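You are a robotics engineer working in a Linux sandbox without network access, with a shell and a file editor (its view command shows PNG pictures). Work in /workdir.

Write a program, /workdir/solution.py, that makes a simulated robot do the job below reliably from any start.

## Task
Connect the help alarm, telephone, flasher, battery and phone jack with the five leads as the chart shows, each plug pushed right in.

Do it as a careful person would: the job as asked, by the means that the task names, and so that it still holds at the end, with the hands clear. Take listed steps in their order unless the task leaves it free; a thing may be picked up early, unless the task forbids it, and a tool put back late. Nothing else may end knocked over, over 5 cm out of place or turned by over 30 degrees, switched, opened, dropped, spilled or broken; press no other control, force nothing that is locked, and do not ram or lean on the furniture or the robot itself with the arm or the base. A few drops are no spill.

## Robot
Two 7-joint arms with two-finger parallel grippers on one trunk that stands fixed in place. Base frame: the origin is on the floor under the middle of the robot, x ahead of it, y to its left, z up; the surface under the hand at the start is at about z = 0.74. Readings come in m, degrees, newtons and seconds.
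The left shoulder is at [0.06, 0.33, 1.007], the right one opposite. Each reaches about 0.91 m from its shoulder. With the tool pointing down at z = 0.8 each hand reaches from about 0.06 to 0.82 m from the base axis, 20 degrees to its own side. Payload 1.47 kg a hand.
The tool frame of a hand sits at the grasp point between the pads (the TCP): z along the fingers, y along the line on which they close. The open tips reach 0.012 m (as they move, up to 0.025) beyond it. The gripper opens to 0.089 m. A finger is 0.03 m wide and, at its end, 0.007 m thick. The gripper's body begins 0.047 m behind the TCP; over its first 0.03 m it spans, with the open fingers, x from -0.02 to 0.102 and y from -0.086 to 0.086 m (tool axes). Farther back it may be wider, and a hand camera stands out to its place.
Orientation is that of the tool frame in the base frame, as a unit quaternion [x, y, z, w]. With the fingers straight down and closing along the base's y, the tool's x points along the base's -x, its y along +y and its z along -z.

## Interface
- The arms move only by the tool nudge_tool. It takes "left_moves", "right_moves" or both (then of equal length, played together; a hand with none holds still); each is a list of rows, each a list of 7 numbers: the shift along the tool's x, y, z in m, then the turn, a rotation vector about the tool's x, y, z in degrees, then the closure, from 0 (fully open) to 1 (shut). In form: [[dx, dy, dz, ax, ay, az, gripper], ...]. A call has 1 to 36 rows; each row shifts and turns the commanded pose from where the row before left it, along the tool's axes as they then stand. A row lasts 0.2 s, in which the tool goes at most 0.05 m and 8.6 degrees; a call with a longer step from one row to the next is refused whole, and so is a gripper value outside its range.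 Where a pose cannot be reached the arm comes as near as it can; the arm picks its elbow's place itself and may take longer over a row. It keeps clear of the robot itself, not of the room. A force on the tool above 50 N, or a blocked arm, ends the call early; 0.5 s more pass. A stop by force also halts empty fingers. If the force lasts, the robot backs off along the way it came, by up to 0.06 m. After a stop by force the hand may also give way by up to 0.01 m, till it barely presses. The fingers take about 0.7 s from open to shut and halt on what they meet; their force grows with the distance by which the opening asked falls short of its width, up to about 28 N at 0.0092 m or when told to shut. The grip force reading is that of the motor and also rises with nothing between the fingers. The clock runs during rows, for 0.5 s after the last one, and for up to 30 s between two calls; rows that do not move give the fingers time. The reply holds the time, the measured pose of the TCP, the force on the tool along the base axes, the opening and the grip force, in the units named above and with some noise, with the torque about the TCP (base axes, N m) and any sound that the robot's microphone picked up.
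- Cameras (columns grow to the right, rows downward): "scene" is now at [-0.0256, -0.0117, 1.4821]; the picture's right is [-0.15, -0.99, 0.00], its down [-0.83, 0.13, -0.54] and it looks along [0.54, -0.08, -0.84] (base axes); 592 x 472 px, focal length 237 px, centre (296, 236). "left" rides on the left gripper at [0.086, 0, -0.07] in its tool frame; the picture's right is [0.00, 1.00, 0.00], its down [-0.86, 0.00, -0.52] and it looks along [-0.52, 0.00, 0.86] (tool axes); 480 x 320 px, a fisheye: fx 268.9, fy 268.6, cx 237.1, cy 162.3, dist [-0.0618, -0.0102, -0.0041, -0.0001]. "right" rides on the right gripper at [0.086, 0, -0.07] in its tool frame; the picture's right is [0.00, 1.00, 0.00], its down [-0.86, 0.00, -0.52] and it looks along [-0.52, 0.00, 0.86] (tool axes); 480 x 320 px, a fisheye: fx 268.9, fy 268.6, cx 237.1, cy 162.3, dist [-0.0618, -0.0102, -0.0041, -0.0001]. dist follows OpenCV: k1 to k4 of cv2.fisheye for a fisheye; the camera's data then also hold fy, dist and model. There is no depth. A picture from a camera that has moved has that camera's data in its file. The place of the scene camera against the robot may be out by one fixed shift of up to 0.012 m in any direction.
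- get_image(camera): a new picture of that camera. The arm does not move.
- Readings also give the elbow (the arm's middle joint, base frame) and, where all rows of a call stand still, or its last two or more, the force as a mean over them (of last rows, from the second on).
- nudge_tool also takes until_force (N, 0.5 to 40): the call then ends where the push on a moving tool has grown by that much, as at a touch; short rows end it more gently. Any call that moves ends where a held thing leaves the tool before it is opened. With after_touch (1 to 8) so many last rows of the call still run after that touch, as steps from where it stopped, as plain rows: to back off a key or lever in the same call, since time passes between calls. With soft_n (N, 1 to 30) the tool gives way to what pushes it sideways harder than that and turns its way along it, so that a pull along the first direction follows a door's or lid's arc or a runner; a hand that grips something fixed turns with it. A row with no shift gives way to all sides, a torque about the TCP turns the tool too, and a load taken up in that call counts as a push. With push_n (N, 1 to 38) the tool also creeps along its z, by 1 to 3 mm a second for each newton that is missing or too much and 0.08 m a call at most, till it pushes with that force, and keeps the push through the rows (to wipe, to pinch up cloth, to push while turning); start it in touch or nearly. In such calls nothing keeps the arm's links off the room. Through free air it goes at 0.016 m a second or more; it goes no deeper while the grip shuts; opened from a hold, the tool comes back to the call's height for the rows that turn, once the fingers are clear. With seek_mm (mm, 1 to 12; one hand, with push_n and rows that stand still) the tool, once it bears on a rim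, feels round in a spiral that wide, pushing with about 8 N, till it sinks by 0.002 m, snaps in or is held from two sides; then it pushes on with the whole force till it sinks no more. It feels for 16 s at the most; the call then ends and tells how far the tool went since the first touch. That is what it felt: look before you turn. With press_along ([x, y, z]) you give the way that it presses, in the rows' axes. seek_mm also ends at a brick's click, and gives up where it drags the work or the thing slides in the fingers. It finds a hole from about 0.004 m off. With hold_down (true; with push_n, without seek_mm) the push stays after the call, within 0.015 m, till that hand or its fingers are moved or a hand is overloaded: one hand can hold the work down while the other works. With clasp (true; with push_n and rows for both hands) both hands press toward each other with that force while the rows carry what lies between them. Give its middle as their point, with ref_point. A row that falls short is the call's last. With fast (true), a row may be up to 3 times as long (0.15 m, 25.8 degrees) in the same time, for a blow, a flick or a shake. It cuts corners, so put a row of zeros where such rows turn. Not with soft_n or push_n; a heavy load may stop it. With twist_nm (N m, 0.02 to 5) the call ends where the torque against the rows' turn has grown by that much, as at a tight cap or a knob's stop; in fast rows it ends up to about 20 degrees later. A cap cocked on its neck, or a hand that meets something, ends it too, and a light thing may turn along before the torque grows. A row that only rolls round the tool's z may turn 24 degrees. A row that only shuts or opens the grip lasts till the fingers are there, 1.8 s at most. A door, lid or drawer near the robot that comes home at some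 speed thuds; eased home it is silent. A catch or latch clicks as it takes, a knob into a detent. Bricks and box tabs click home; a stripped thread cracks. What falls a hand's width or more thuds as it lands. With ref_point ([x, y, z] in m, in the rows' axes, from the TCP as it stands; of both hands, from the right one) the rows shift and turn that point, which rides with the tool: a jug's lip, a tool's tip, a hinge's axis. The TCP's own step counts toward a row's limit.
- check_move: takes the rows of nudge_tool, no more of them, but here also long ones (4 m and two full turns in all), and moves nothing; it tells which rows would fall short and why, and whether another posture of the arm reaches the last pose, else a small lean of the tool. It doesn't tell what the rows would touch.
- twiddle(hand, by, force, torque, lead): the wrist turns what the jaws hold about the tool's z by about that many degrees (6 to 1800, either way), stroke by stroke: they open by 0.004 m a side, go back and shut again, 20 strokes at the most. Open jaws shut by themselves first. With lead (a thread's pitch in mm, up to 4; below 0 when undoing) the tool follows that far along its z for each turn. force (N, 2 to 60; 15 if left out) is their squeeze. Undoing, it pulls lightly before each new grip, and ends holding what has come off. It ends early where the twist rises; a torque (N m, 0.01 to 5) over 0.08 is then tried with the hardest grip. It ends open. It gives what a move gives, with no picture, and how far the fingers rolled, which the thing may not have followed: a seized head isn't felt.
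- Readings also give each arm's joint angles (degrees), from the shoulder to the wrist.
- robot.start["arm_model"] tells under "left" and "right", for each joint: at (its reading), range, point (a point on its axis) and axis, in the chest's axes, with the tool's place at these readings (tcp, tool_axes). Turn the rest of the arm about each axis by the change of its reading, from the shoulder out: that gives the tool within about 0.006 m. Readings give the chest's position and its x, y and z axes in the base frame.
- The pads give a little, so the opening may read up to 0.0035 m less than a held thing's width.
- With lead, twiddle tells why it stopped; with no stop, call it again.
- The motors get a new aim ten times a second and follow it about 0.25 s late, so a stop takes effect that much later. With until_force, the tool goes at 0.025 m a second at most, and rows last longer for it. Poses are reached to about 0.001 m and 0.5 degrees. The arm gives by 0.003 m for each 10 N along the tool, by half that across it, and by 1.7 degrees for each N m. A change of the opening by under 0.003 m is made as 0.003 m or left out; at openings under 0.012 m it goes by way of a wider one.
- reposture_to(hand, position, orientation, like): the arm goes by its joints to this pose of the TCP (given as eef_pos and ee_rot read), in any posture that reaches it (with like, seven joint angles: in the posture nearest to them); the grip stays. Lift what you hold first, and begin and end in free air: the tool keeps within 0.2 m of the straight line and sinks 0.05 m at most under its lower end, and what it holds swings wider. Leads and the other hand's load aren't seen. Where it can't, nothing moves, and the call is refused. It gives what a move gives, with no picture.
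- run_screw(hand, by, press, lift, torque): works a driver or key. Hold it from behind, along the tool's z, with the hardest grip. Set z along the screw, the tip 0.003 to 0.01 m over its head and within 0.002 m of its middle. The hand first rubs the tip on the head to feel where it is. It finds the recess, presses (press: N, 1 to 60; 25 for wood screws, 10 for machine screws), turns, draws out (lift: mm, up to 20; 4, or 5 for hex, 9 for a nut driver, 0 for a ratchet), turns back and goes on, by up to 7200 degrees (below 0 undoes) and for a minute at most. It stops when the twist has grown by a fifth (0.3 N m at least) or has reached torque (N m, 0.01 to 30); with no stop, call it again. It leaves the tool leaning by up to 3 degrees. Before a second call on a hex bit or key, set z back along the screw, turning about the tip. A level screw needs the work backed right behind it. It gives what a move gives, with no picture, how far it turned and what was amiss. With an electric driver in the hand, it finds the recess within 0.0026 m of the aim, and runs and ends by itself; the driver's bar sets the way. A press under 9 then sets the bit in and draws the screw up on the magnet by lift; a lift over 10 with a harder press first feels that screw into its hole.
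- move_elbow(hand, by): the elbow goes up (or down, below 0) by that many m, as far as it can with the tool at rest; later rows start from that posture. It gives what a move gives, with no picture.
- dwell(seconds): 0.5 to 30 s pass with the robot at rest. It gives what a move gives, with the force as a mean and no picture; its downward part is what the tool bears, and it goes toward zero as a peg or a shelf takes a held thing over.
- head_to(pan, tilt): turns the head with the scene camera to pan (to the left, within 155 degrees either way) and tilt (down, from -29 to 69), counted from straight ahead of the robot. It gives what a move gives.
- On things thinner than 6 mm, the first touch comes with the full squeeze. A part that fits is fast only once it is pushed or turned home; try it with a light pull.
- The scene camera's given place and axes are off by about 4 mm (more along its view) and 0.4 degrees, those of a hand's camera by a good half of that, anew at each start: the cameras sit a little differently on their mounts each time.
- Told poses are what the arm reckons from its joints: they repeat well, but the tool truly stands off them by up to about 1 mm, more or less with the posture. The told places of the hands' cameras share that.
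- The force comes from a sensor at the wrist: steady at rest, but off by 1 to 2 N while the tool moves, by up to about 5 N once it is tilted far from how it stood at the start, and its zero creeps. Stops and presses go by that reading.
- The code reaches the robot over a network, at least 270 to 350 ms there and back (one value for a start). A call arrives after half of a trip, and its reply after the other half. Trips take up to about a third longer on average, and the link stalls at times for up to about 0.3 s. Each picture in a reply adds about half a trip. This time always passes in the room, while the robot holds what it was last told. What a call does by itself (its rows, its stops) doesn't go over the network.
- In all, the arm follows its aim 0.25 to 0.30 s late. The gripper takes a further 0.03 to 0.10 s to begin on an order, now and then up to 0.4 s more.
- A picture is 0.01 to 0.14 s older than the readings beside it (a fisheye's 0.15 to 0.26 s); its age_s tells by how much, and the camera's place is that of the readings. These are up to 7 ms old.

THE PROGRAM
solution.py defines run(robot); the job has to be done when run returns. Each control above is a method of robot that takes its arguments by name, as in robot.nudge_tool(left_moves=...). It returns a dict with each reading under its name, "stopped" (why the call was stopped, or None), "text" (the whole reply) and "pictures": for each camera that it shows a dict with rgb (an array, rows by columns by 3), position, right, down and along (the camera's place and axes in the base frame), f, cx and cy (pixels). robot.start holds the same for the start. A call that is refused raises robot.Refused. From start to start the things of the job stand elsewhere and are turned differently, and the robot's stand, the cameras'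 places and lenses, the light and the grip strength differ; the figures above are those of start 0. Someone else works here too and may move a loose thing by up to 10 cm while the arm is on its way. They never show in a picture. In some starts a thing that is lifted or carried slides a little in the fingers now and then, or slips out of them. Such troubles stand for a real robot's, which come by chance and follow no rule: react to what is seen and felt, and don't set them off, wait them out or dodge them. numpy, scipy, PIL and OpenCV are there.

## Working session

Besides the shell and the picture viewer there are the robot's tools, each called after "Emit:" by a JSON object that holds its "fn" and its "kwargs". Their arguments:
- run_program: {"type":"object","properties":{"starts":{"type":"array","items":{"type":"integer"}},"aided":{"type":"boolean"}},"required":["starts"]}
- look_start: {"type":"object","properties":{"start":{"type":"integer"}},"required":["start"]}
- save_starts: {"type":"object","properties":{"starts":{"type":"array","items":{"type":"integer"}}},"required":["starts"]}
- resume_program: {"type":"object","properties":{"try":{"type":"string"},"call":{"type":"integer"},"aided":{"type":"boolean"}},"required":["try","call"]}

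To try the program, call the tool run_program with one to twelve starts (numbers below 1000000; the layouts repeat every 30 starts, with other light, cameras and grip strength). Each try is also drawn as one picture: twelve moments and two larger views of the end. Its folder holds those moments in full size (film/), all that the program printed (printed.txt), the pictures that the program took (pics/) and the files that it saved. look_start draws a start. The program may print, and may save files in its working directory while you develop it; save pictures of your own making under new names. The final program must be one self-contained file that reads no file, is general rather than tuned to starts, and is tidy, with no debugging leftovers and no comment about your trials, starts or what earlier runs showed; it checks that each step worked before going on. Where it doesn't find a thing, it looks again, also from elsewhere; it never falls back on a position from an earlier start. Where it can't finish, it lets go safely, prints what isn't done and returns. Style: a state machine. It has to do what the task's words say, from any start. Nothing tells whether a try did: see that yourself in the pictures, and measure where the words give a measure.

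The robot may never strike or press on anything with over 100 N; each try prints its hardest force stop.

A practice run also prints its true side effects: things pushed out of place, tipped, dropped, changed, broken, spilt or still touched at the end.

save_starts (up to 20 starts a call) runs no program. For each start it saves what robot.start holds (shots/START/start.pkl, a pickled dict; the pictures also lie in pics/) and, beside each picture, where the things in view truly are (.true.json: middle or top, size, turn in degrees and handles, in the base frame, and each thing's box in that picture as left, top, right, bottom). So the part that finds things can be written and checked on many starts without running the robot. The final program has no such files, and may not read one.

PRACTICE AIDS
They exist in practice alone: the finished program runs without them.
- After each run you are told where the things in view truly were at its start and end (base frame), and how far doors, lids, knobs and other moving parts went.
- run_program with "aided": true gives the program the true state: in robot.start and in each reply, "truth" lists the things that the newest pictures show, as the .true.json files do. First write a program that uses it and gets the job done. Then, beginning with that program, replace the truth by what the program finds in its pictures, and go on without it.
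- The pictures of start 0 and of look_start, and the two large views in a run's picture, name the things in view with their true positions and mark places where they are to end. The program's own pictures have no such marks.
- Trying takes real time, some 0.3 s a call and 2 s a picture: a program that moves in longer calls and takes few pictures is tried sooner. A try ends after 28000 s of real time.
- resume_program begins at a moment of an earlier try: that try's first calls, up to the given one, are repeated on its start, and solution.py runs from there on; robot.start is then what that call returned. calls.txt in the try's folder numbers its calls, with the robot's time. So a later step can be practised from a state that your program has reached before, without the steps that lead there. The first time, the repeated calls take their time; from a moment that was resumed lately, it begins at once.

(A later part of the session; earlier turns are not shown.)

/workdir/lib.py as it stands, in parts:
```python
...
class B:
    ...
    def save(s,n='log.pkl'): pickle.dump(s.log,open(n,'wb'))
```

Emit:
{"fn": "run_program", "kwargs": {"starts": [327,301,320,308,302,313,315,317,318,322,325,305]}}

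```text
start 327: the program ran to its end; ended at 1607 s after 660 calls; force stops 0; side effects: none; picture: runs/040_start327/film.png
truly, at the start (base frame, m): grey lead middle [0.375, 0.29, 0.744]; grey plug middle [0.468, 0.374, 0.746], turned -68.0 degrees; grey plug middle [0.514, 0.286, 0.746], turned -75.0 degrees; blue lead middle [0.262, 0.514, 0.743]; blue plug middle [0.395, 0.512, 0.746], turned -113.0 degrees; blue plug middle [0.355, 0.42, 0.746], turned -113.0 degrees; yellow lead middle [0.349, -0.138, 0.741]; yellow plug middle [0.419, -0.026, 0.746], turned -54.0 degrees; yellow plug middle [0.477, -0.106, 0.746], turned -54.0 degrees; red lead middle [0.365, 0.212, 0.743]; red plug middle [0.442, 0.316, 0.746], turned -59.0 degrees; red plug middle [0.495, 0.231, 0.747], turned -59.0 degrees; black lead middle [0.393, 0.156, 0.744]; black plug middle [0.524, 0.167, 0.746], turned -107.0 degrees; black plug middle [0.492, 0.073, 0.746], turned -107.0 degrees; big button telephone middle [0.589, 0.44, 0.795], turned -77.0 degrees
truly, at the end (base frame, m): grey lead middle [0.462, 0.369, 0.771]; grey plug middle [0.473, 0.563, 0.776], turned -76.0 degrees; grey plug middle [0.556, 0.283, 0.776], turned -71.0 degrees; blue lead middle [0.428, 0.295, 0.757]; blue plug middle [0.505, 0.421, 0.776], turned -77.0 degrees; blue plug middle [0.571, 0.234, 0.776], turned -73.0 degrees; yellow lead middle [0.508, 0.023, 0.757]; yellow plug middle [0.588, 0.185, 0.776], turned -71.0 degrees; yellow plug middle [0.624, -0.112, 0.776], turned -78.0 degrees; red lead middle [0.509, 0.14, 0.76]; red plug middle [0.601, 0.135, 0.776], turned -75.0 degrees; red plug middle [0.597, 0.041, 0.776], turned -83.0 degrees; black lead middle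 [0.505, -0.106, 0.756]; black plug middle [0.604, -0.015, 0.776], turned -83.0 degrees; black plug middle [0.634, -0.168, 0.776], turned -78.0 degrees; big button telephone middle [0.589, 0.44, 0.795], turned -77.0 degrees
the yellow plug is in BELL of the flasher
the black plug is in POWER of the flasher
the grey plug is in LINE of the help alarm
PICK: the red plug is not between the fingers
PICK: the fingers do not hold the red plug alone (0.0055 m)
PICK: the black plug does not lie right in the fingers
PICK: the black plug does not lie right in the fingers
the black plug is in 5 V of the battery
the red plug is in POWER of the help alarm
the yellow plug is in BELL of the help alarm
LAND: something lies beside the red plug
CARRY: the right hand did not get where it was sent (stopped in row 2 (right hand): the force on the tool changed by as much as was asked; the commanded pose now lies on the row's line, as far along as the tool got)
CARRY: the left hand did not get where it was sent (stopped in row 2 (left hand): the force on the tool changed by as much as was asked; the commanded pose now lies on the row's line, as far along as the tool got)
the blue plug is in PHONE of the help alarm
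the blue plug is in LINE of the telephone
the grey plug is in LINE of the phone jack
CARRY: the right hand did not get where it was sent (stopped in row 4 (right hand): the force on the tool changed by as much as was asked; the commanded pose now lies on the row's line, as far along as the tool got)
the red plug is in 12 V of the battery

start 301: the program ran to its end; ended at 1270 s after 537 calls; force stops 0; side effects: none; picture: runs/040_start301/film.png
truly, at the start (base frame, m): grey lead middle [0.355, 0.109, 0.743]; grey plug middle [0.462, 0.187, 0.746], turned -76.0 degrees; grey plug middle [0.486, 0.09, 0.746], turned -76.0 degrees; blue lead middle [0.255, 0.284, 0.742]; blue plug middle [0.37, 0.348, 0.746], turned -83.0 degrees; blue plug middle [0.382, 0.249, 0.746], turned -83.0 degrees; yellow lead middle [0.377, -0.396, 0.743]; yellow plug middle [0.468, -0.3, 0.746], turned -66.0 degrees; yellow plug middle [0.509, -0.391, 0.746], turned -66.0 degrees; red lead middle [0.371, -0.042, 0.743]; red plug middle [0.47, 0.043, 0.746], turned -72.0 degrees; red plug middle [0.501, -0.052, 0.746], turned -72.0 degrees; black lead middle [0.39, -0.217, 0.743]; black plug middle [0.502, -0.15, 0.746], turned -82.0 degrees; black plug middle [0.517, -0.249, 0.746], turned -82.0 degrees; big button telephone middle [0.597, 0.238, 0.795], turned -77.0 degrees
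truly, at the end (base frame, m): grey lead middle [0.415, 0.231, 0.758]; grey plug middle [0.493, 0.384, 0.776], turned -80.0 degrees; grey plug middle [0.54, 0.102, 0.776], turned -87.0 degrees; blue lead middle [0.412, 0.113, 0.756]; blue plug middle [0.513, 0.218, 0.776], turned -77.0 degrees; blue plug middle [0.543, 0.05, 0.776], turned -86.0 degrees; yellow lead middle [0.475, -0.165, 0.761]; yellow plug middle [0.548, -0.002, 0.776], turned -85.0 degrees; yellow plug middle [0.596, -0.299, 0.776], turned -82.0 degrees; red lead middle [0.442, -0.126, 0.754]; red plug middle [0.549, -0.054, 0.776], turned -86.0 degrees; red plug middle [0.566, -0.152, 0.776], turned -78.0 degrees; black lead middle [0.474, -0.296, 0.757]; black plug middle [0.577, -0.207, 0.776], turned -78.0 degrees; black plug middle [0.602, -0.355, 0.776], turned -82.0 degrees; big button telephone middle [0.597, 0.238, 0.795], turned -77.0 degrees
the grey plug is in LINE of the help alarm
the yellow plug is in BELL of the flasher
the black plug is in POWER of the flasher
the black plug is in 5 V of the battery
the red plug is in 12 V of the battery
the red plug is in POWER of the help alarm
LAND: something lies beside the yellow plug
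PICK: the fingers do not hold the yellow plug alone (0.0000 m)
the yellow plug is in BELL of the help alarm
the blue plug is in PHONE of the help alarm
the grey plug is in LINE of the phone jack
the blue plug is in LINE of the telephone

start 320: the program ran to its end; ended at 1045 s after 473 calls; force stops 0; side effects: none; picture: runs/040_start320/film.png
truly, at the start (base frame, m): grey lead middle [0.355, 0.119, 0.743]; grey plug middle [0.475, 0.177, 0.746], turned -87.0 degrees; grey plug middle [0.481, 0.076, 0.746], turned -88.0 degrees; blue lead middle [0.266, 0.195, 0.743]; blue plug middle [0.39, 0.259, 0.746], turned -83.0 degrees; blue plug middle [0.386, 0.147, 0.747], turned -85.0 degrees; yellow lead middle [0.357, -0.266, 0.743]; yellow plug middle [0.49, -0.274, 0.746], turned -114.0 degrees; yellow plug middle [0.448, -0.364, 0.746], turned -113.0 degrees; red lead middle [0.362, -0.06, 0.743]; red plug middle [0.457, 0.03, 0.746], turned -69.0 degrees; red plug middle [0.492, -0.064, 0.746], turned -69.0 degrees; black lead middle [0.333, -0.23, 0.744]; black plug middle [0.405, -0.131, 0.746], turned -57.0 degrees; black plug middle [0.464, -0.2, 0.747], turned -65.0 degrees; backup power pack middle [0.661, -0.184, 0.784], turned -82.0 degrees
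truly, at the end (base frame, m): grey lead middle [0.42, 0.212, 0.759]; grey plug middle [0.511, 0.368, 0.776], turned -84.0 degrees; grey plug middle [0.527, 0.081, 0.776], turned -78.0 degrees; blue lead middle [0.418, 0.118, 0.756]; blue plug middle [0.527, 0.224, 0.776], turned -84.0 degrees; blue plug middle [0.539, 0.03, 0.776], turned -79.0 degrees; yellow lead middle [0.471, -0.186, 0.759]; yellow plug middle [0.551, -0.021, 0.776], turned -77.0 degrees; yellow plug middle [0.587, -0.319, 0.776], turned -84.0 degrees; red lead middle [0.445, -0.139, 0.756]; red plug middle [0.56, -0.072, 0.776], turned -77.0 degrees; red plug middle [0.565, -0.169, 0.776], turned -82.0 degrees; black lead middle [0.465, -0.314, 0.757]; black plug middle [0.572, -0.224, 0.776], turned -82.0 degrees; black plug middle [0.591, -0.375, 0.776], turned -84.0 degrees; big button telephone middle [0.613, 0.234, 0.795], turned -84.0 degrees
the yellow plug is in BELL of the flasher
the black plug is in POWER of the flasher
the black plug is in 5 V of the battery
the yellow plug is in BELL of the help alarm
the red plug is in 12 V of the battery
the red plug is in POWER of the help alarm
the blue plug is in PHONE of the help alarm
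the grey plug is in LINE of the help alarm
the blue plug is in LINE of the telephone
the grey plug is in LINE of the phone jack

start 308: the program ran to its end; ended at 1053 s after 456 calls; force stops 0; side effects: none; picture: runs/040_start308/film.png
truly, at the start (base frame, m): grey lead middle [0.365, 0.136, 0.743]; grey plug middle [0.473, 0.212, 0.746], turned -77.0 degrees; grey plug middle [0.496, 0.115, 0.746], turned -77.0 degrees; blue lead middle [0.291, 0.328, 0.743]; blue plug middle [0.422, 0.344, 0.746], turned -105.0 degrees; blue plug middle [0.396, 0.247, 0.746], turned -105.0 degrees; yellow lead middle [0.44, -0.256, 0.743]; yellow plug middle [0.572, -0.243, 0.746], turned -106.0 degrees; yellow plug middle [0.544, -0.339, 0.746], turned -106.0 degrees; red lead middle [0.425, -0.022, 0.743]; red plug middle [0.532, 0.052, 0.746], turned -78.0 degrees; red plug middle [0.553, -0.045, 0.746], turned -78.0 degrees; black lead middle [0.372, -0.178, 0.744]; black plug middle [0.481, -0.105, 0.746], turned -79.0 degrees; black plug middle [0.5, -0.204, 0.747], turned -80.0 degrees; big button telephone middle [0.643, 0.269, 0.795], turned -79.0 degrees
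truly, at the end (base frame, m): grey lead middle [0.44, 0.229, 0.761]; grey plug middle [0.511, 0.39, 0.776], turned -77.0 degrees; grey plug middle [0.568, 0.122, 0.776], turned -80.0 degrees; blue lead middle [0.454, 0.14, 0.755]; blue plug middle [0.558, 0.252, 0.775], turned -79.0 degrees; blue plug middle [0.578, 0.071, 0.776], turned -79.0 degrees; yellow lead middle [0.517, -0.152, 0.76]; yellow plug middle [0.589, 0.02, 0.776], turned -78.0 degrees; yellow plug middle [0.633, -0.29, 0.776], turned -81.0 degrees; red lead middle [0.482, -0.101, 0.756]; red plug middle [0.597, -0.031, 0.776], turned -79.0 degrees; red plug middle [0.603, -0.133, 0.776], turned -80.0 degrees; black lead middle [0.511, -0.287, 0.757]; black plug middle [0.613, -0.188, 0.776], turned -80.0 degrees; black plug middle [0.64, -0.346, 0.776], turned -80.0 degrees; backup power pack middle [0.7, -0.145, 0.784], turned -80.0 degrees
the grey plug is in LINE of the help alarm
the yellow plug is in BELL of the flasher
the black plug is in POWER of the flasher
the black plug is in 5 V of the battery
the yellow plug is in BELL of the help alarm
the red plug is in 12 V of the battery
the red plug is in POWER of the help alarm
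the blue plug is in PHONE of the help alarm
the grey plug is in LINE of the phone jack
CARRY: the left hand did not get where it was sent (stopped in row 3 (left hand): the force on the tool changed by as much as was asked; the commanded pose now lies on the row's line, as far along as the tool got)
the blue plug is in LINE of the telephone

start 302: the program ran to its end; ended at 1106 s after 479 calls; force stops 0; side effects: none; picture: runs/040_start302/film.png
truly, at the start (base frame, m): grey lead middle [0.311, 0.195, 0.744]; grey plug middle [0.402, 0.286, 0.746], turned -65.0 degrees; grey plug middle [0.446, 0.197, 0.746], turned -68.0 degrees; blue lead middle [0.255, 0.454, 0.743]; blue plug middle [0.387, 0.459, 0.746], turned -110.0 degrees; blue plug middle [0.352, 0.365, 0.746], turned -110.0 degrees; yellow lead middle [0.266, -0.247, 0.742]; yellow plug middle [0.362, -0.155, 0.746], turned -68.0 degrees; yellow plug middle [0.399, -0.247, 0.746], turned -68.0 degrees; red lead middle [0.298, 0.124, 0.743]; red plug middle [0.43, 0.128, 0.747], turned -108.0 degrees; red plug middle [0.393, 0.035, 0.746], turned -111.0 degrees; black lead middle [0.301, -0.06, 0.743]; black plug middle [0.422, -0.01, 0.746], turned -90.0 degrees; black plug middle [0.422, -0.11, 0.746], turned -90.0 degrees; big button telephone middle [0.553, 0.357, 0.795], turned -83.0 degrees
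truly, at the end (base frame, m): grey lead middle [0.423, 0.312, 0.77]; grey plug middle [0.477, 0.497, 0.776], turned -86.0 degrees; grey plug middle [0.497, 0.215, 0.776], turned -84.0 degrees; blue lead middle [0.368, 0.241, 0.757]; blue plug middle [0.467, 0.345, 0.776], turned -82.0 degrees; blue plug middle [0.5, 0.164, 0.776], turned -88.0 degrees; yellow lead middle [0.421, -0.048, 0.757]; yellow plug middle [0.506, 0.112, 0.776], turned -85.0 degrees; yellow plug middle [0.527, -0.193, 0.776], turned -86.0 degrees; red lead middle [0.433, 0.076, 0.759]; red plug middle [0.507, 0.061, 0.776], turned -89.0 degrees; red plug middle [0.517, -0.037, 0.776], turned -81.0 degrees; black lead middle [0.411, -0.178, 0.757]; black plug middle [0.527, -0.093, 0.776], turned -80.0 degrees; black plug middle [0.529, -0.249, 0.776], turned -86.0 degrees; big button telephone middle [0.553, 0.357, 0.795], turned -83.0 degrees
the grey plug is in LINE of the help alarm
the yellow plug is in BELL of the flasher
the black plug is in POWER of the flasher
the black plug is in 5 V of the battery
the red plug is in 12 V of the battery
the red plug is in POWER of the help alarm
the yellow plug is in BELL of the help alarm
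the blue plug is in PHONE of the help alarm
the blue plug is in LINE of the telephone
CARRY: the left arm has no way on
the grey plug is in LINE of the phone jack

start 313: the program ran to its end; ended at 1069 s after 464 calls; force stops 0; side effects: none; picture: runs/040_start313/film.png
truly, at the start (base frame, m): grey lead middle [0.485, 0.24, 0.744]; grey plug middle [0.616, 0.22, 0.746], turned -119.0 degrees; grey plug middle [0.564, 0.134, 0.746], turned -122.0 degrees; blue lead middle [0.43, 0.298, 0.742]; blue plug middle [0.538, 0.374, 0.746], turned -77.0 degrees; blue plug middle [0.56, 0.277, 0.747], turned -76.0 degrees; yellow lead middle [0.487, -0.296, 0.743]; yellow plug middle [0.604, -0.234, 0.746], turned -85.0 degrees; yellow plug middle [0.614, -0.334, 0.746], turned -85.0 degrees; red lead middle [0.496, 0.078, 0.743]; red plug middle [0.627, 0.079, 0.746], turned -113.0 degrees; red plug middle [0.589, -0.013, 0.746], turned -113.0 degrees; black lead middle [0.382, -0.006, 0.738]; black plug middle [0.5, 0.048, 0.747], turned -87.0 degrees; black plug middle [0.505, -0.052, 0.746], turned -89.0 degrees
truly, at the end (base frame, m): grey lead middle [0.603, 0.251, 0.759]; grey plug middle [0.717, 0.394, 0.776], turned -95.0 degrees; grey plug middle [0.69, 0.116, 0.776], turned -97.0 degrees; blue lead middle [0.587, 0.199, 0.758]; blue plug middle [0.702, 0.254, 0.776], turned -99.0 degrees; blue plug middle [0.684, 0.065, 0.776], turned -98.0 degrees; yellow lead middle [0.572, -0.134, 0.761]; yellow plug middle [0.679, 0.012, 0.776], turned -96.0 degrees; yellow plug middle [0.656, -0.296, 0.776], turned -96.0 degrees; red lead middle [0.557, -0.084, 0.755]; red plug middle [0.67, -0.039, 0.776], turned -97.0 degrees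; red plug middle [0.68, -0.129, 0.776], turned -93.0 degrees; black lead middle [0.548, -0.25, 0.756]; black plug middle [0.677, -0.185, 0.776], turned -93.0 degrees; black plug middle [0.649, -0.351, 0.776], turned -95.0 degrees; big button telephone middle [0.787, 0.24, 0.795], turned -99.0 degrees
the yellow plug is in BELL of the flasher
the black plug is in POWER of the flasher
the black plug is in 5 V of the battery
the red plug is in 12 V of the battery
the red plug is in POWER of the help alarm
the yellow plug is in BELL of the help alarm
the grey plug is in LINE of the help alarm
PICK: the blue plug does not lie right in the fingers
the blue plug is in PHONE of the help alarm
the grey plug is in LINE of the phone jack
the blue plug is in LINE of the telephone

start 315: the program ran to its end; ended at 1023 s after 448 calls; force stops 0; side effects: none; picture: runs/040_start315/film.png
truly, at the start (base frame, m): grey lead middle [0.331, 0.093, 0.743]; grey plug middle [0.451, 0.135, 0.746], turned -94.0 degrees; grey plug middle [0.456, 0.037, 0.746], turned -99.0 degrees; blue lead middle [0.295, 0.198, 0.741]; blue plug middle [0.402, 0.287, 0.746], turned -70.0 degrees; blue plug middle [0.419, 0.192, 0.747], turned -66.0 degrees; yellow lead middle [0.339, -0.402, 0.743]; yellow plug middle [0.436, -0.312, 0.746], turned -69.0 degrees; yellow plug middle [0.472, -0.405, 0.746], turned -69.0 degrees; red lead middle [0.37, 0.023, 0.744]; red plug middle [0.485, 0.087, 0.746], turned -84.0 degrees; red plug middle [0.496, -0.013, 0.746], turned -84.0 degrees; black lead middle [0.377, -0.184, 0.743]; black plug middle [0.506, -0.16, 0.746], turned -102.0 degrees; black plug middle [0.485, -0.258, 0.746], turned -102.0 degrees; backup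 power pack middle [0.659, -0.23, 0.784], turned -90.0 degrees
truly, at the end (base frame, m): grey lead middle [0.467, 0.176, 0.759]; grey plug middle [0.579, 0.323, 0.776], turned -92.0 degrees; grey plug middle [0.555, 0.045, 0.776], turned -92.0 degrees; blue lead middle [0.453, 0.119, 0.759]; blue plug middle [0.569, 0.174, 0.776], turned -89.0 degrees; blue plug middle [0.553, -0.006, 0.776], turned -94.0 degrees; yellow lead middle [0.457, -0.213, 0.76]; yellow plug middle [0.551, -0.059, 0.776], turned -92.0 degrees; yellow plug middle [0.554, -0.369, 0.776], turned -93.0 degrees; red lead middle [0.438, -0.161, 0.755]; red plug middle [0.547, -0.11, 0.776], turned -93.0 degrees; red plug middle [0.565, -0.201, 0.776], turned -90.0 degrees; black lead middle [0.441, -0.338, 0.756]; black plug middle [0.565, -0.258, 0.776], turned -90.0 degrees; black plug middle [0.55, -0.425, 0.776], turned -92.0 degrees; big button telephone middle [0.656, 0.175, 0.795], turned -89.0 degrees
the yellow plug is in BELL of the flasher
the black plug is in POWER of the flasher
the yellow plug is in BELL of the help alarm
the black plug is in 5 V of the battery
the red plug is in 12 V of the battery
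the red plug is in POWER of the help alarm
the grey plug is in LINE of the help alarm
the blue plug is in PHONE of the help alarm
the grey plug is in LINE of the phone jack
the blue plug is in LINE of the telephone

start 317: the program ran to its end; ended at 1105 s after 488 calls; force stops 0; side effects: none; picture: runs/040_start317/film.png
truly, at the start (base frame, m): grey lead middle [0.457, 0.235, 0.744]; grey plug middle [0.597, 0.28, 0.746], turned -89.0 degrees; grey plug middle [0.561, 0.173, 0.746], turned -92.0 degrees; blue lead middle [0.395, 0.234, 0.743]; blue plug middle [0.505, 0.304, 0.746], turned -80.0 degrees; blue plug middle [0.524, 0.209, 0.746], turned -84.0 degrees; yellow lead middle [0.431, -0.199, 0.738]; yellow plug middle [0.557, -0.158, 0.746], turned -91.0 degrees; yellow plug middle [0.55, -0.256, 0.746], turned -92.0 degrees; red lead middle [0.488, -0.006, 0.743]; red plug middle [0.583, 0.084, 0.746], turned -69.0 degrees; red plug middle [0.619, -0.01, 0.746], turned -69.0 degrees; black lead middle [0.493, -0.177, 0.744]; black plug middle [0.58, -0.087, 0.746], turned -74.0 degrees; black plug middle [0.628, -0.176, 0.746], turned -64.0 degrees; big button telephone middle [0.712, 0.314, 0.795], turned -80.0 degrees
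truly, at the end (base frame, m): grey lead middle [0.515, 0.281, 0.756]; grey plug middle [0.6, 0.436, 0.776], turned -78.0 degrees; grey plug middle [0.634, 0.161, 0.776], turned -79.0 degrees; blue lead middle [0.521, 0.187, 0.757]; blue plug middle [0.627, 0.299, 0.776], turned -80.0 degrees; blue plug middle [0.644, 0.11, 0.776], turned -79.0 degrees; yellow lead middle [0.611, -0.116, 0.759]; yellow plug middle [0.656, 0.059, 0.776], turned -77.0 degrees; yellow plug middle [0.748, -0.24, 0.776], turned -78.0 degrees; red lead middle [0.573, -0.068, 0.756]; red plug middle [0.664, 0.008, 0.776], turned -78.0 degrees; red plug middle [0.71, -0.079, 0.776], turned -76.0 degrees; black lead middle [0.627, -0.24, 0.756]; black plug middle [0.724, -0.133, 0.776], turned -76.0 degrees; black plug middle [0.758, -0.295, 0.776], turned -78.0 degrees; big button telephone middle [0.712, 0.314, 0.795], turned -80.0 degrees
the yellow plug is in BELL of the flasher
the black plug is in POWER of the flasher
the black plug is in 5 V of the battery
the yellow plug is in BELL of the help alarm
the red plug is in 12 V of the battery
the red plug is in POWER of the help alarm
the blue plug is in PHONE of the help alarm
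the grey plug is in LINE of the phone jack
the grey plug is in LINE of the help alarm
the blue plug is in LINE of the telephone

start 318: the program ran to its end; ended at 1111 s after 482 calls; force stops 0; side effects: none; picture: runs/040_start318/film.png
truly, at the start (base frame, m): grey lead middle [0.363, 0.215, 0.744]; grey plug middle [0.495, 0.229, 0.746], turned -106.0 degrees; grey plug middle [0.467, 0.133, 0.746], turned -106.0 degrees; blue lead middle [0.42, 0.416, 0.743]; blue plug middle [0.552, 0.414, 0.746], turned -113.0 degrees; blue plug middle [0.513, 0.322, 0.746], turned -113.0 degrees; yellow lead middle [0.291, -0.211, 0.742]; yellow plug middle [0.424, -0.21, 0.746], turned -111.0 degrees; yellow plug middle [0.388, -0.302, 0.746], turned -111.0 degrees; red lead middle [0.42, 0.153, 0.743]; red plug middle [0.546, 0.118, 0.746], turned -128.0 degrees; red plug middle [0.484, 0.04, 0.746], turned -128.0 degrees; black lead middle [0.315, -0.029, 0.742]; black plug middle [0.416, 0.055, 0.746], turned -73.0 degrees; black plug middle [0.445, -0.041, 0.746], turned -73.0 degrees; backup power pack middle [0.671, -0.134, 0.784], turned -98.0 degrees
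truly, at the end (base frame, m): grey lead middle [0.499, 0.305, 0.759]; grey plug middle [0.619, 0.43, 0.776], turned -95.0 degrees; grey plug middle [0.588, 0.158, 0.776], turned -98.0 degrees; blue lead middle [0.477, 0.224, 0.756]; blue plug middle [0.601, 0.302, 0.776], turned -99.0 degrees; blue plug middle [0.581, 0.106, 0.776], turned -98.0 degrees; yellow lead middle [0.47, -0.091, 0.761]; yellow plug middle [0.574, 0.054, 0.776], turned -97.0 degrees; yellow plug middle [0.553, -0.259, 0.776], turned -96.0 degrees; red lead middle [0.47, -0.083, 0.757]; red plug middle [0.565, 0.004, 0.776], turned -98.0 degrees; red plug middle [0.59, -0.112, 0.775], turned -91.0 degrees; black lead middle [0.555, -0.165, 0.797]; black plug middle [0.588, -0.168, 0.775], turned -92.0 degrees; black plug middle [0.545, -0.314, 0.776], turned -98.0 degrees; big button telephone middle [0.686, 0.287, 0.795], turned -100.0 degrees
the grey plug is in LINE of the help alarm
the black plug is in POWER of the flasher
the black plug is in 5 V of the battery
the red plug is in 12 V of the battery
the red plug is in POWER of the help alarm
CARRY: the right hand did not get where it was sent (stopped in row 7 (right hand): the force on the tool changed by as much as was asked; the commanded pose now lies on the row's line, as far along as the tool got)
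the yellow plug is in BELL of the help alarm
the yellow plug is in BELL of the flasher
the blue plug is in PHONE of the help alarm
the blue plug is in LINE of the telephone
the grey plug is in LINE of the phone jack

start 322: the program ran to its end; ended at 1014 s after 441 calls; force stops 0; side effects: none; picture: runs/040_start322/film.png
truly, at the start (base frame, m): grey lead middle [0.334, 0.244, 0.743]; grey plug middle [0.466, 0.235, 0.746], turned -116.0 degrees; grey plug middle [0.422, 0.145, 0.746], turned -116.0 degrees; blue lead middle [0.41, 0.419, 0.743]; blue plug middle [0.539, 0.448, 0.746], turned -99.0 degrees; blue plug middle [0.523, 0.35, 0.746], turned -99.0 degrees; yellow lead middle [0.343, -0.275, 0.743]; yellow plug middle [0.464, -0.22, 0.746], turned -88.0 degrees; yellow plug middle [0.468, -0.32, 0.746], turned -88.0 degrees; red lead middle [0.338, 0.014, 0.743]; red plug middle [0.444, 0.091, 0.746], turned -76.0 degrees; red plug middle [0.468, -0.006, 0.746], turned -76.0 degrees; black lead middle [0.37, -0.117, 0.743]; black plug middle [0.482, -0.05, 0.746], turned -82.0 degrees; black plug middle [0.497, -0.148, 0.746], turned -82.0 degrees; backup power pack middle [0.632, -0.157, 0.784], turned -93.0 degrees
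truly, at the end (base frame, m): grey lead middle [0.47, 0.263, 0.756]; grey plug middle [0.57, 0.407, 0.776], turned -92.0 degrees; grey plug middle [0.57, 0.121, 0.776], turned -87.0 degrees; blue lead middle [0.453, 0.165, 0.756]; blue plug middle [0.563, 0.262, 0.776], turned -93.0 degrees; blue plug middle [0.573, 0.069, 0.776], turned -87.0 degrees; yellow lead middle [0.457, -0.128, 0.762]; yellow plug middle [0.577, 0.017, 0.776], turned -86.0 degrees; yellow plug middle [0.534, -0.284, 0.776], turned -93.0 degrees; red lead middle [0.441, -0.072, 0.755]; red plug middle [0.578, -0.035, 0.776], turned -87.0 degrees; red plug middle [0.54, -0.124, 0.776], turned -93.0 degrees; black lead middle [0.417, -0.249, 0.756]; black plug middle [0.537, -0.18, 0.776], turned -93.0 degrees; black plug middle [0.529, -0.34, 0.776], turned -94.0 degrees; big button telephone middle [0.649, 0.258, 0.795], turned -93.0 degrees
the yellow plug is in BELL of the flasher
the black plug is in POWER of the flasher
the black plug is in 5 V of the battery
the red plug is in 12 V of the battery
the red plug is in POWER of the help alarm
the grey plug is in LINE of the help alarm
the yellow plug is in BELL of the help alarm
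the grey plug is in LINE of the phone jack
the blue plug is in PHONE of the help alarm
the blue plug is in LINE of the telephone

start 325: the program ran to its end; ended at 1053 s after 453 calls; force stops 0; side effects: none; picture: runs/040_start325/film.png
truly, at the start (base frame, m): grey lead middle [0.368, 0.122, 0.745]; grey plug middle [0.485, 0.179, 0.746], turned -88.0 degrees; grey plug middle [0.496, 0.076, 0.746], turned -91.0 degrees; blue lead middle [0.314, 0.23, 0.737]; blue plug middle [0.439, 0.265, 0.746], turned -96.0 degrees; blue plug middle [0.431, 0.167, 0.746], turned -94.0 degrees; yellow lead middle [0.335, -0.427, 0.743]; yellow plug middle [0.442, -0.347, 0.746], turned -76.0 degrees; yellow plug middle [0.467, -0.444, 0.746], turned -76.0 degrees; red lead middle [0.413, 0.094, 0.743]; red plug middle [0.549, 0.103, 0.746], turned -108.0 degrees; red plug middle [0.506, 0.011, 0.746], turned -101.0 degrees; black lead middle [0.374, -0.186, 0.743]; black plug middle [0.505, -0.184, 0.746], turned -112.0 degrees; black plug middle [0.468, -0.277, 0.746], turned -112.0 degrees; backup power pack middle [0.635, -0.245, 0.784], turned -97.0 degrees
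truly, at the end (base frame, m): grey lead middle [0.549, 0.151, 0.769]; grey plug middle [0.65, 0.316, 0.776], turned -101.0 degrees; grey plug middle [0.592, 0.04, 0.776], turned -101.0 degrees; blue lead middle [0.485, 0.11, 0.756]; blue plug middle [0.612, 0.173, 0.776], turned -106.0 degrees; blue plug middle [0.582, -0.01, 0.776], turned -103.0 degrees; yellow lead middle [0.475, -0.206, 0.764]; yellow plug middle [0.509, -0.361, 0.776], turned -102.0 degrees; yellow plug middle [0.572, -0.062, 0.776], turned -101.0 degrees; red lead middle [0.492, -0.075, 0.763]; red plug middle [0.559, -0.111, 0.776], turned -104.0 degrees; red plug middle [0.546, -0.206, 0.776], turned -98.0 degrees; black lead middle [0.412, -0.297, 0.753]; black plug middle [0.538, -0.261, 0.775], turned -97.0 degrees; black plug middle [0.496, -0.415, 0.776], turned -102.0 degrees; big button telephone middle [0.696, 0.15, 0.795], turned -106.0 degrees
the black plug is in POWER of the flasher
the black plug is in 5 V of the battery
the yellow plug is in BELL of the help alarm
the yellow plug is in BELL of the flasher
the grey plug is in LINE of the help alarm
the red plug is in 12 V of the battery
the red plug is in POWER of the help alarm
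the blue plug is in PHONE of the help alarm
the grey plug is in LINE of the phone jack
the blue plug is in LINE of the telephone

start 305: the program ran to its end; ended at 1527 s after 629 calls; force stops 0; side effects: none; picture: runs/040_start305/film.png
truly, at the start (base frame, m): grey lead middle [0.417, 0.115, 0.743]; grey plug middle [0.526, 0.19, 0.746], turned -78.0 degrees; grey plug middle [0.547, 0.092, 0.746], turned -78.0 degrees; blue lead middle [0.37, 0.34, 0.743]; blue plug middle [0.495, 0.385, 0.746], turned -92.0 degrees; blue plug middle [0.491, 0.285, 0.746], turned -92.0 degrees; yellow lead middle [0.41, -0.338, 0.742]; yellow plug middle [0.516, -0.257, 0.746], turned -75.0 degrees; yellow plug middle [0.542, -0.353, 0.746], turned -75.0 degrees; red lead middle [0.438, -0.022, 0.743]; red plug middle [0.551, 0.044, 0.746], turned -82.0 degrees; red plug middle [0.565, -0.055, 0.746], turned -82.0 degrees; black lead middle [0.451, -0.146, 0.743]; black plug middle [0.575, -0.105, 0.746], turned -94.0 degrees; black plug middle [0.568, -0.204, 0.746], turned -94.0 degrees; big button telephone middle [0.695, 0.252, 0.795], turned -89.0 degrees
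truly, at the end (base frame, m): grey lead middle [0.513, 0.236, 0.76]; grey plug middle [0.603, 0.389, 0.776], turned -86.0 degrees; grey plug middle [0.622, 0.103, 0.776], turned -80.0 degrees; blue lead middle [0.506, 0.144, 0.756]; blue plug middle [0.609, 0.25, 0.776], turned -88.0 degrees; blue plug middle [0.631, 0.052, 0.776], turned -81.0 degrees; yellow lead middle [0.554, -0.171, 0.759]; yellow plug middle [0.64, 0.001, 0.776], turned -80.0 degrees; yellow plug middle [0.655, -0.301, 0.776], turned -86.0 degrees; red lead middle [0.53, -0.14, 0.758]; red plug middle [0.647, -0.051, 0.776], turned -80.0 degrees; red plug middle [0.63, -0.145, 0.776], turned -81.0 degrees; black lead middle [0.544, -0.257, 0.758]; black plug middle [0.639, -0.2, 0.776], turned -82.0 degrees; black plug middle [0.657, -0.357, 0.776], turned -86.0 degrees; big button telephone middle [0.695, 0.252, 0.795], turned -89.0 degrees
the yellow plug is in BELL of the flasher
the grey plug is in LINE of the help alarm
the red plug is in 12 V of the battery
the yellow plug is in BELL of the help alarm
CARRY: the right hand did not get where it was sent (stopped in row 7 (right hand): the force on the tool changed by as much as was asked; the commanded pose now lies on the row's line, as far along as the tool got)
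LAND: something lies beside the black plug
the black plug is in POWER of the flasher
CARRY: the right hand did not get where it was sent (stopped in row 5 (right hand): the force on the tool changed by as much as was asked; the commanded pose now lies on the row's line, as far along as the tool got)
PICK: the right hand did not get where it was sent (stopped in row 7 (right hand): the force on the tool changed by as much as was asked; the commanded pose now lies on the row's line, as far along as the tool got)
LAND: the right hand did not get where it was sent (stopped in row 14 (right hand): the force on the tool changed by as much as was asked; the commanded pose now lies on the row's line, as far along as the tool got)
LAND: something lies beside the black plug
the black plug is in 5 V of the battery
the red plug is in POWER of the help alarm
the blue plug is in PHONE of the help alarm
the blue plug is in LINE of the telephone
the grey plug is in LINE of the phone jack
```

```bash
cd /workdir; cat > endv.py <<'EOF'
import sys,glob,os
from PIL import Image,ImageDraw
run=sys.argv[1]; sts=sys.argv[3:]
W=Image.new('RGB',(1920,320*((len(sts)+1)//2)))
for i,s in enumerate(sts):
    fs=sorted(glob.glob(f'runs/{run}_start{s}/pics/*.png'),key=lambda f:int(os.path.basename(f).split('_')[0]))[-4:-2]
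    fs.sort(key=lambda f:'right' in f)
    for k,f in enumerate(fs): W.paste(Image.open(f).convert('RGB').rotate(180),(960*(i%2)+480*k,320*(i//2)))
    ImageDraw.Draw(W).text((960*(i%2)+3,320*(i//2)+3),s,fill='yellow')
W.save(sys.argv[2])
EOF
python3 endv.py 040 tmp.png 327 301 320 308 302 313; python3 endv.py 040 tmp2.png 315 317 318 322 325 305
```

```text
(no output)
```

View /workdir/tmp.png

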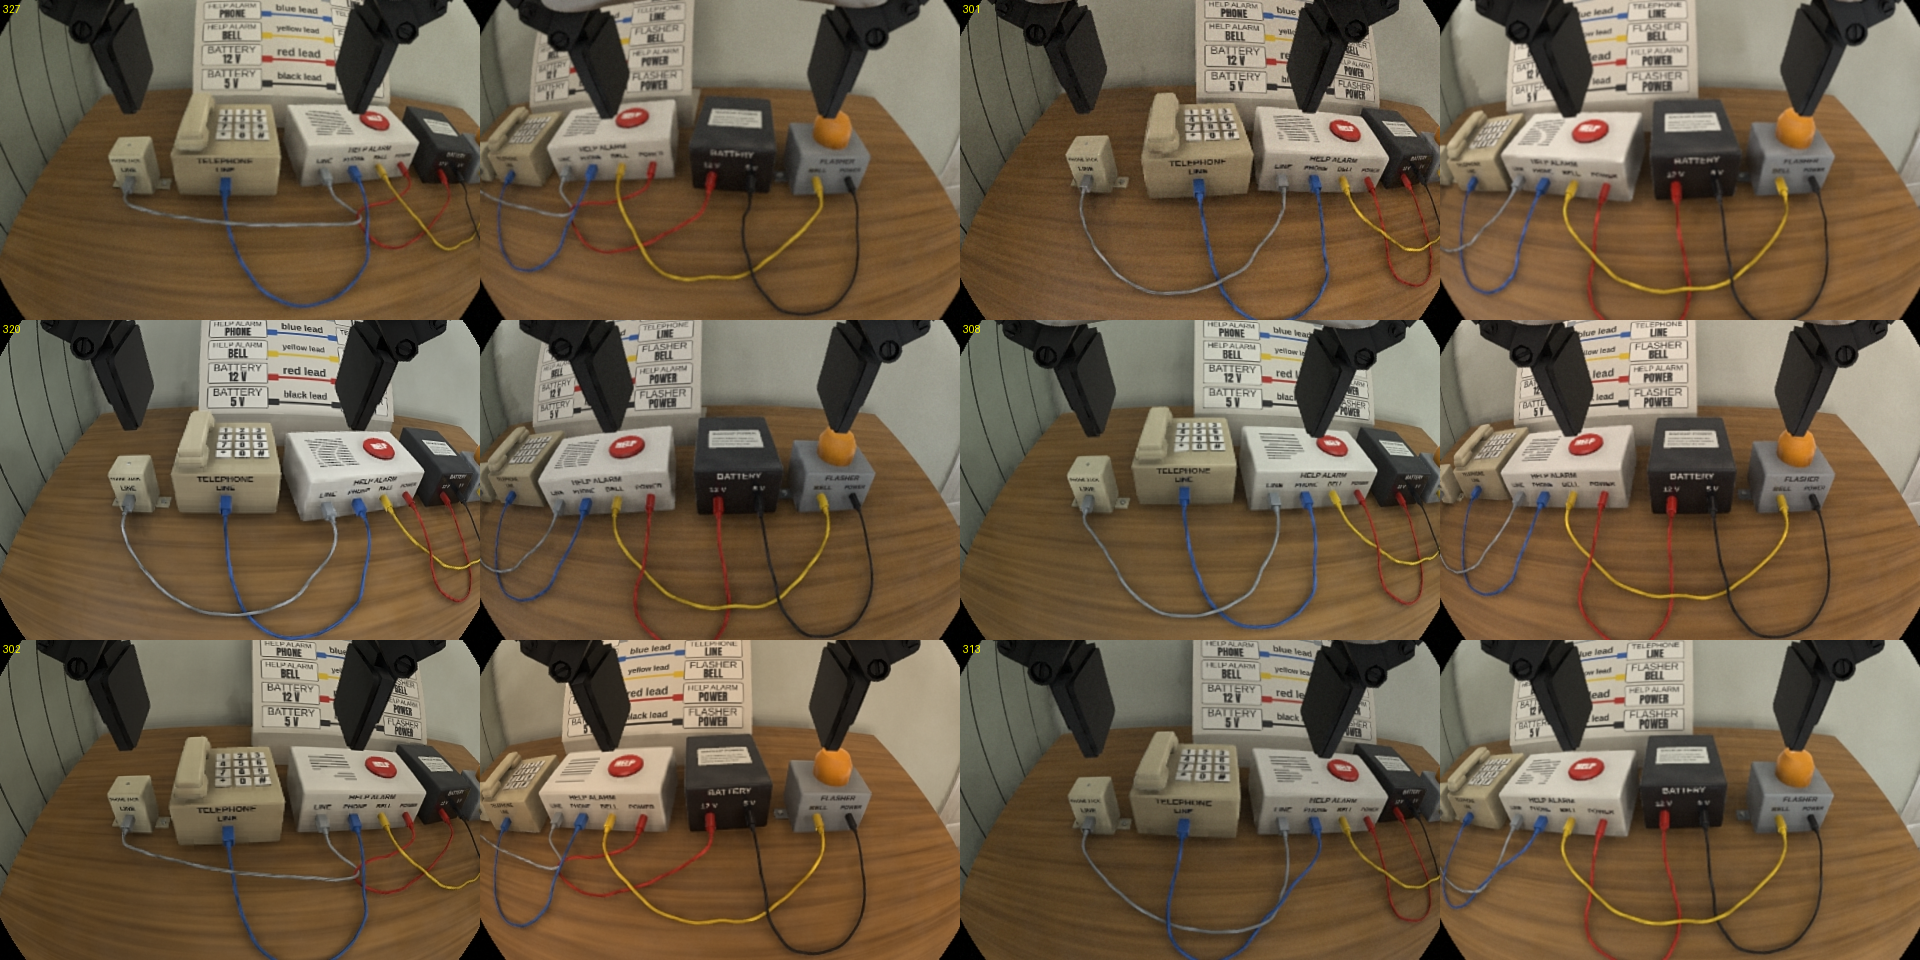

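View /workdir/tmp2.png

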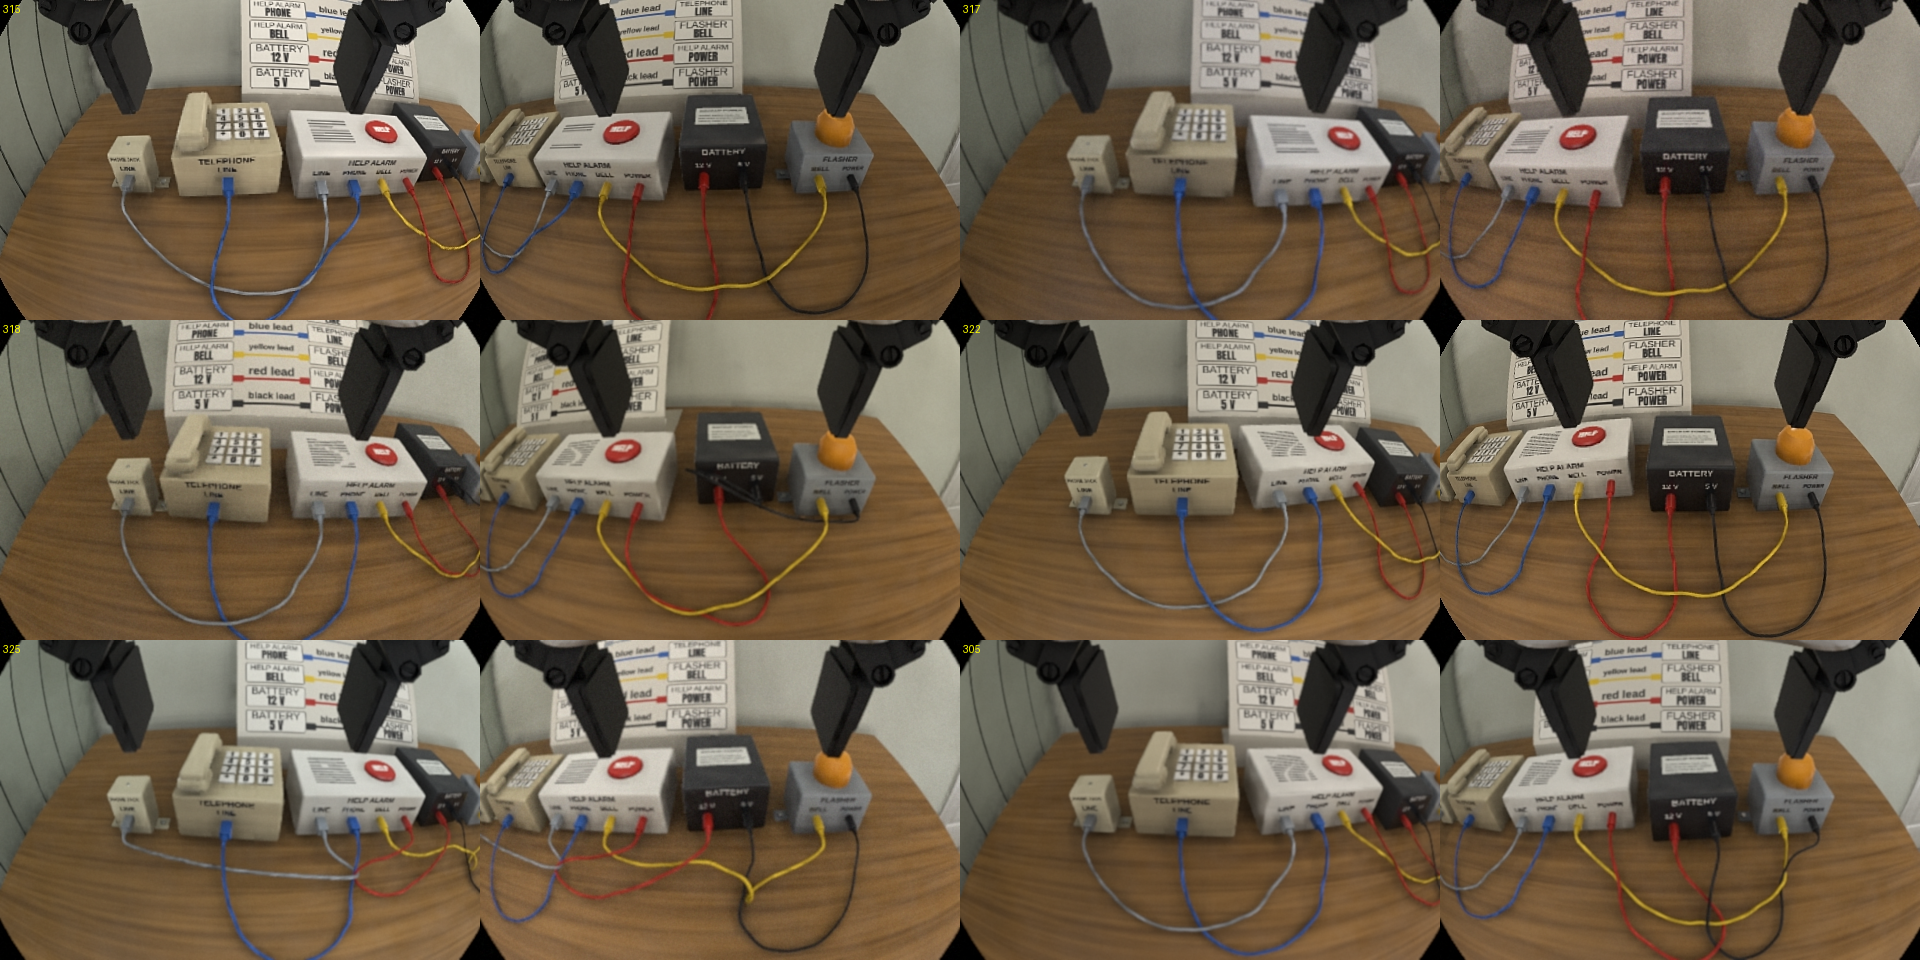

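```bash
cd /workdir; cmp solution.py bak/final_040.py && echo same; cat sbk.py | head -30
```

```text
same
import sys,glob,re
# the episodes (from HOVER to the next SURVEY) that did not end in a plain success
run=int(sys.argv[1])
for s in sys.argv[2:] or [d.split('start')[1] for d in sorted(glob.glob(f'runs/{run:03d}_*'))]:
    T=open(f'runs/{run:03d}_start{s}/notes.txt').read().split('\n')
    print('=====',s); ep=[]
    def flush():
        t=' '.join(ep)
        if ep and (' plug is in ' not in t or re.search('swing|BACK_OFF|cling|hold failed|HOLD:|blocked|doubt|gone',t)): print(' '.join(ep)[:420])
        ep.clear()
    for l in T:
        if l.startswith('SURVEY'): flush(); continue
        m=re.match(r'HOVER call (\d+) t \d+ real \d+ (\w+) \[(\w+)[^\]]*\] (\w)\w+ \[([^\]]*)\] (None|\[[^\]]*\])',l)
        f=lambda x:'(%.3f %.3f %.0f)'%tuple(map(float,x.strip('[]').split())) if x!='None' else ''
        if m: ep.append('%s %s/%s %s %s>%s'%(m[1],m[2],m[3][:3],m[4],f(m[5]),f(m[6]))); continue
        m=re.match(r'\s+(\d+) (\S+) (.*)',l)
        if m:
            k,r=m[2],m[3]
            if k=='landings': ep.append(r)
            elif k=='holds': ep.append('H'+re.sub(r'-?0\.0(\d\d)0',r'\1:',r).replace('] [',',').replace(': ',':'))
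            elif k=='land': v=r.replace('[','').replace(']','').split(); ep.append('L%.0f/%.1f'%(1000*float(v[1]),1000*float(v[4])))
            elif k=='grip': ep.append('G%.1f'%(1000*float(r.split()[0])))
            elif k=='PRINT': ep.append('*'+m[1]+' '+r[:34])
            elif k=='gone': ep.append('gone '+r)
            elif k=='!' and re.search('swing|cling|hold failed|blocked',r): ep.append('!'+r[:20])
        elif re.match('BACK_OFF|LAY|ROLL|REGRIP',l): ep.append(l.split()[0])
    flush()
```

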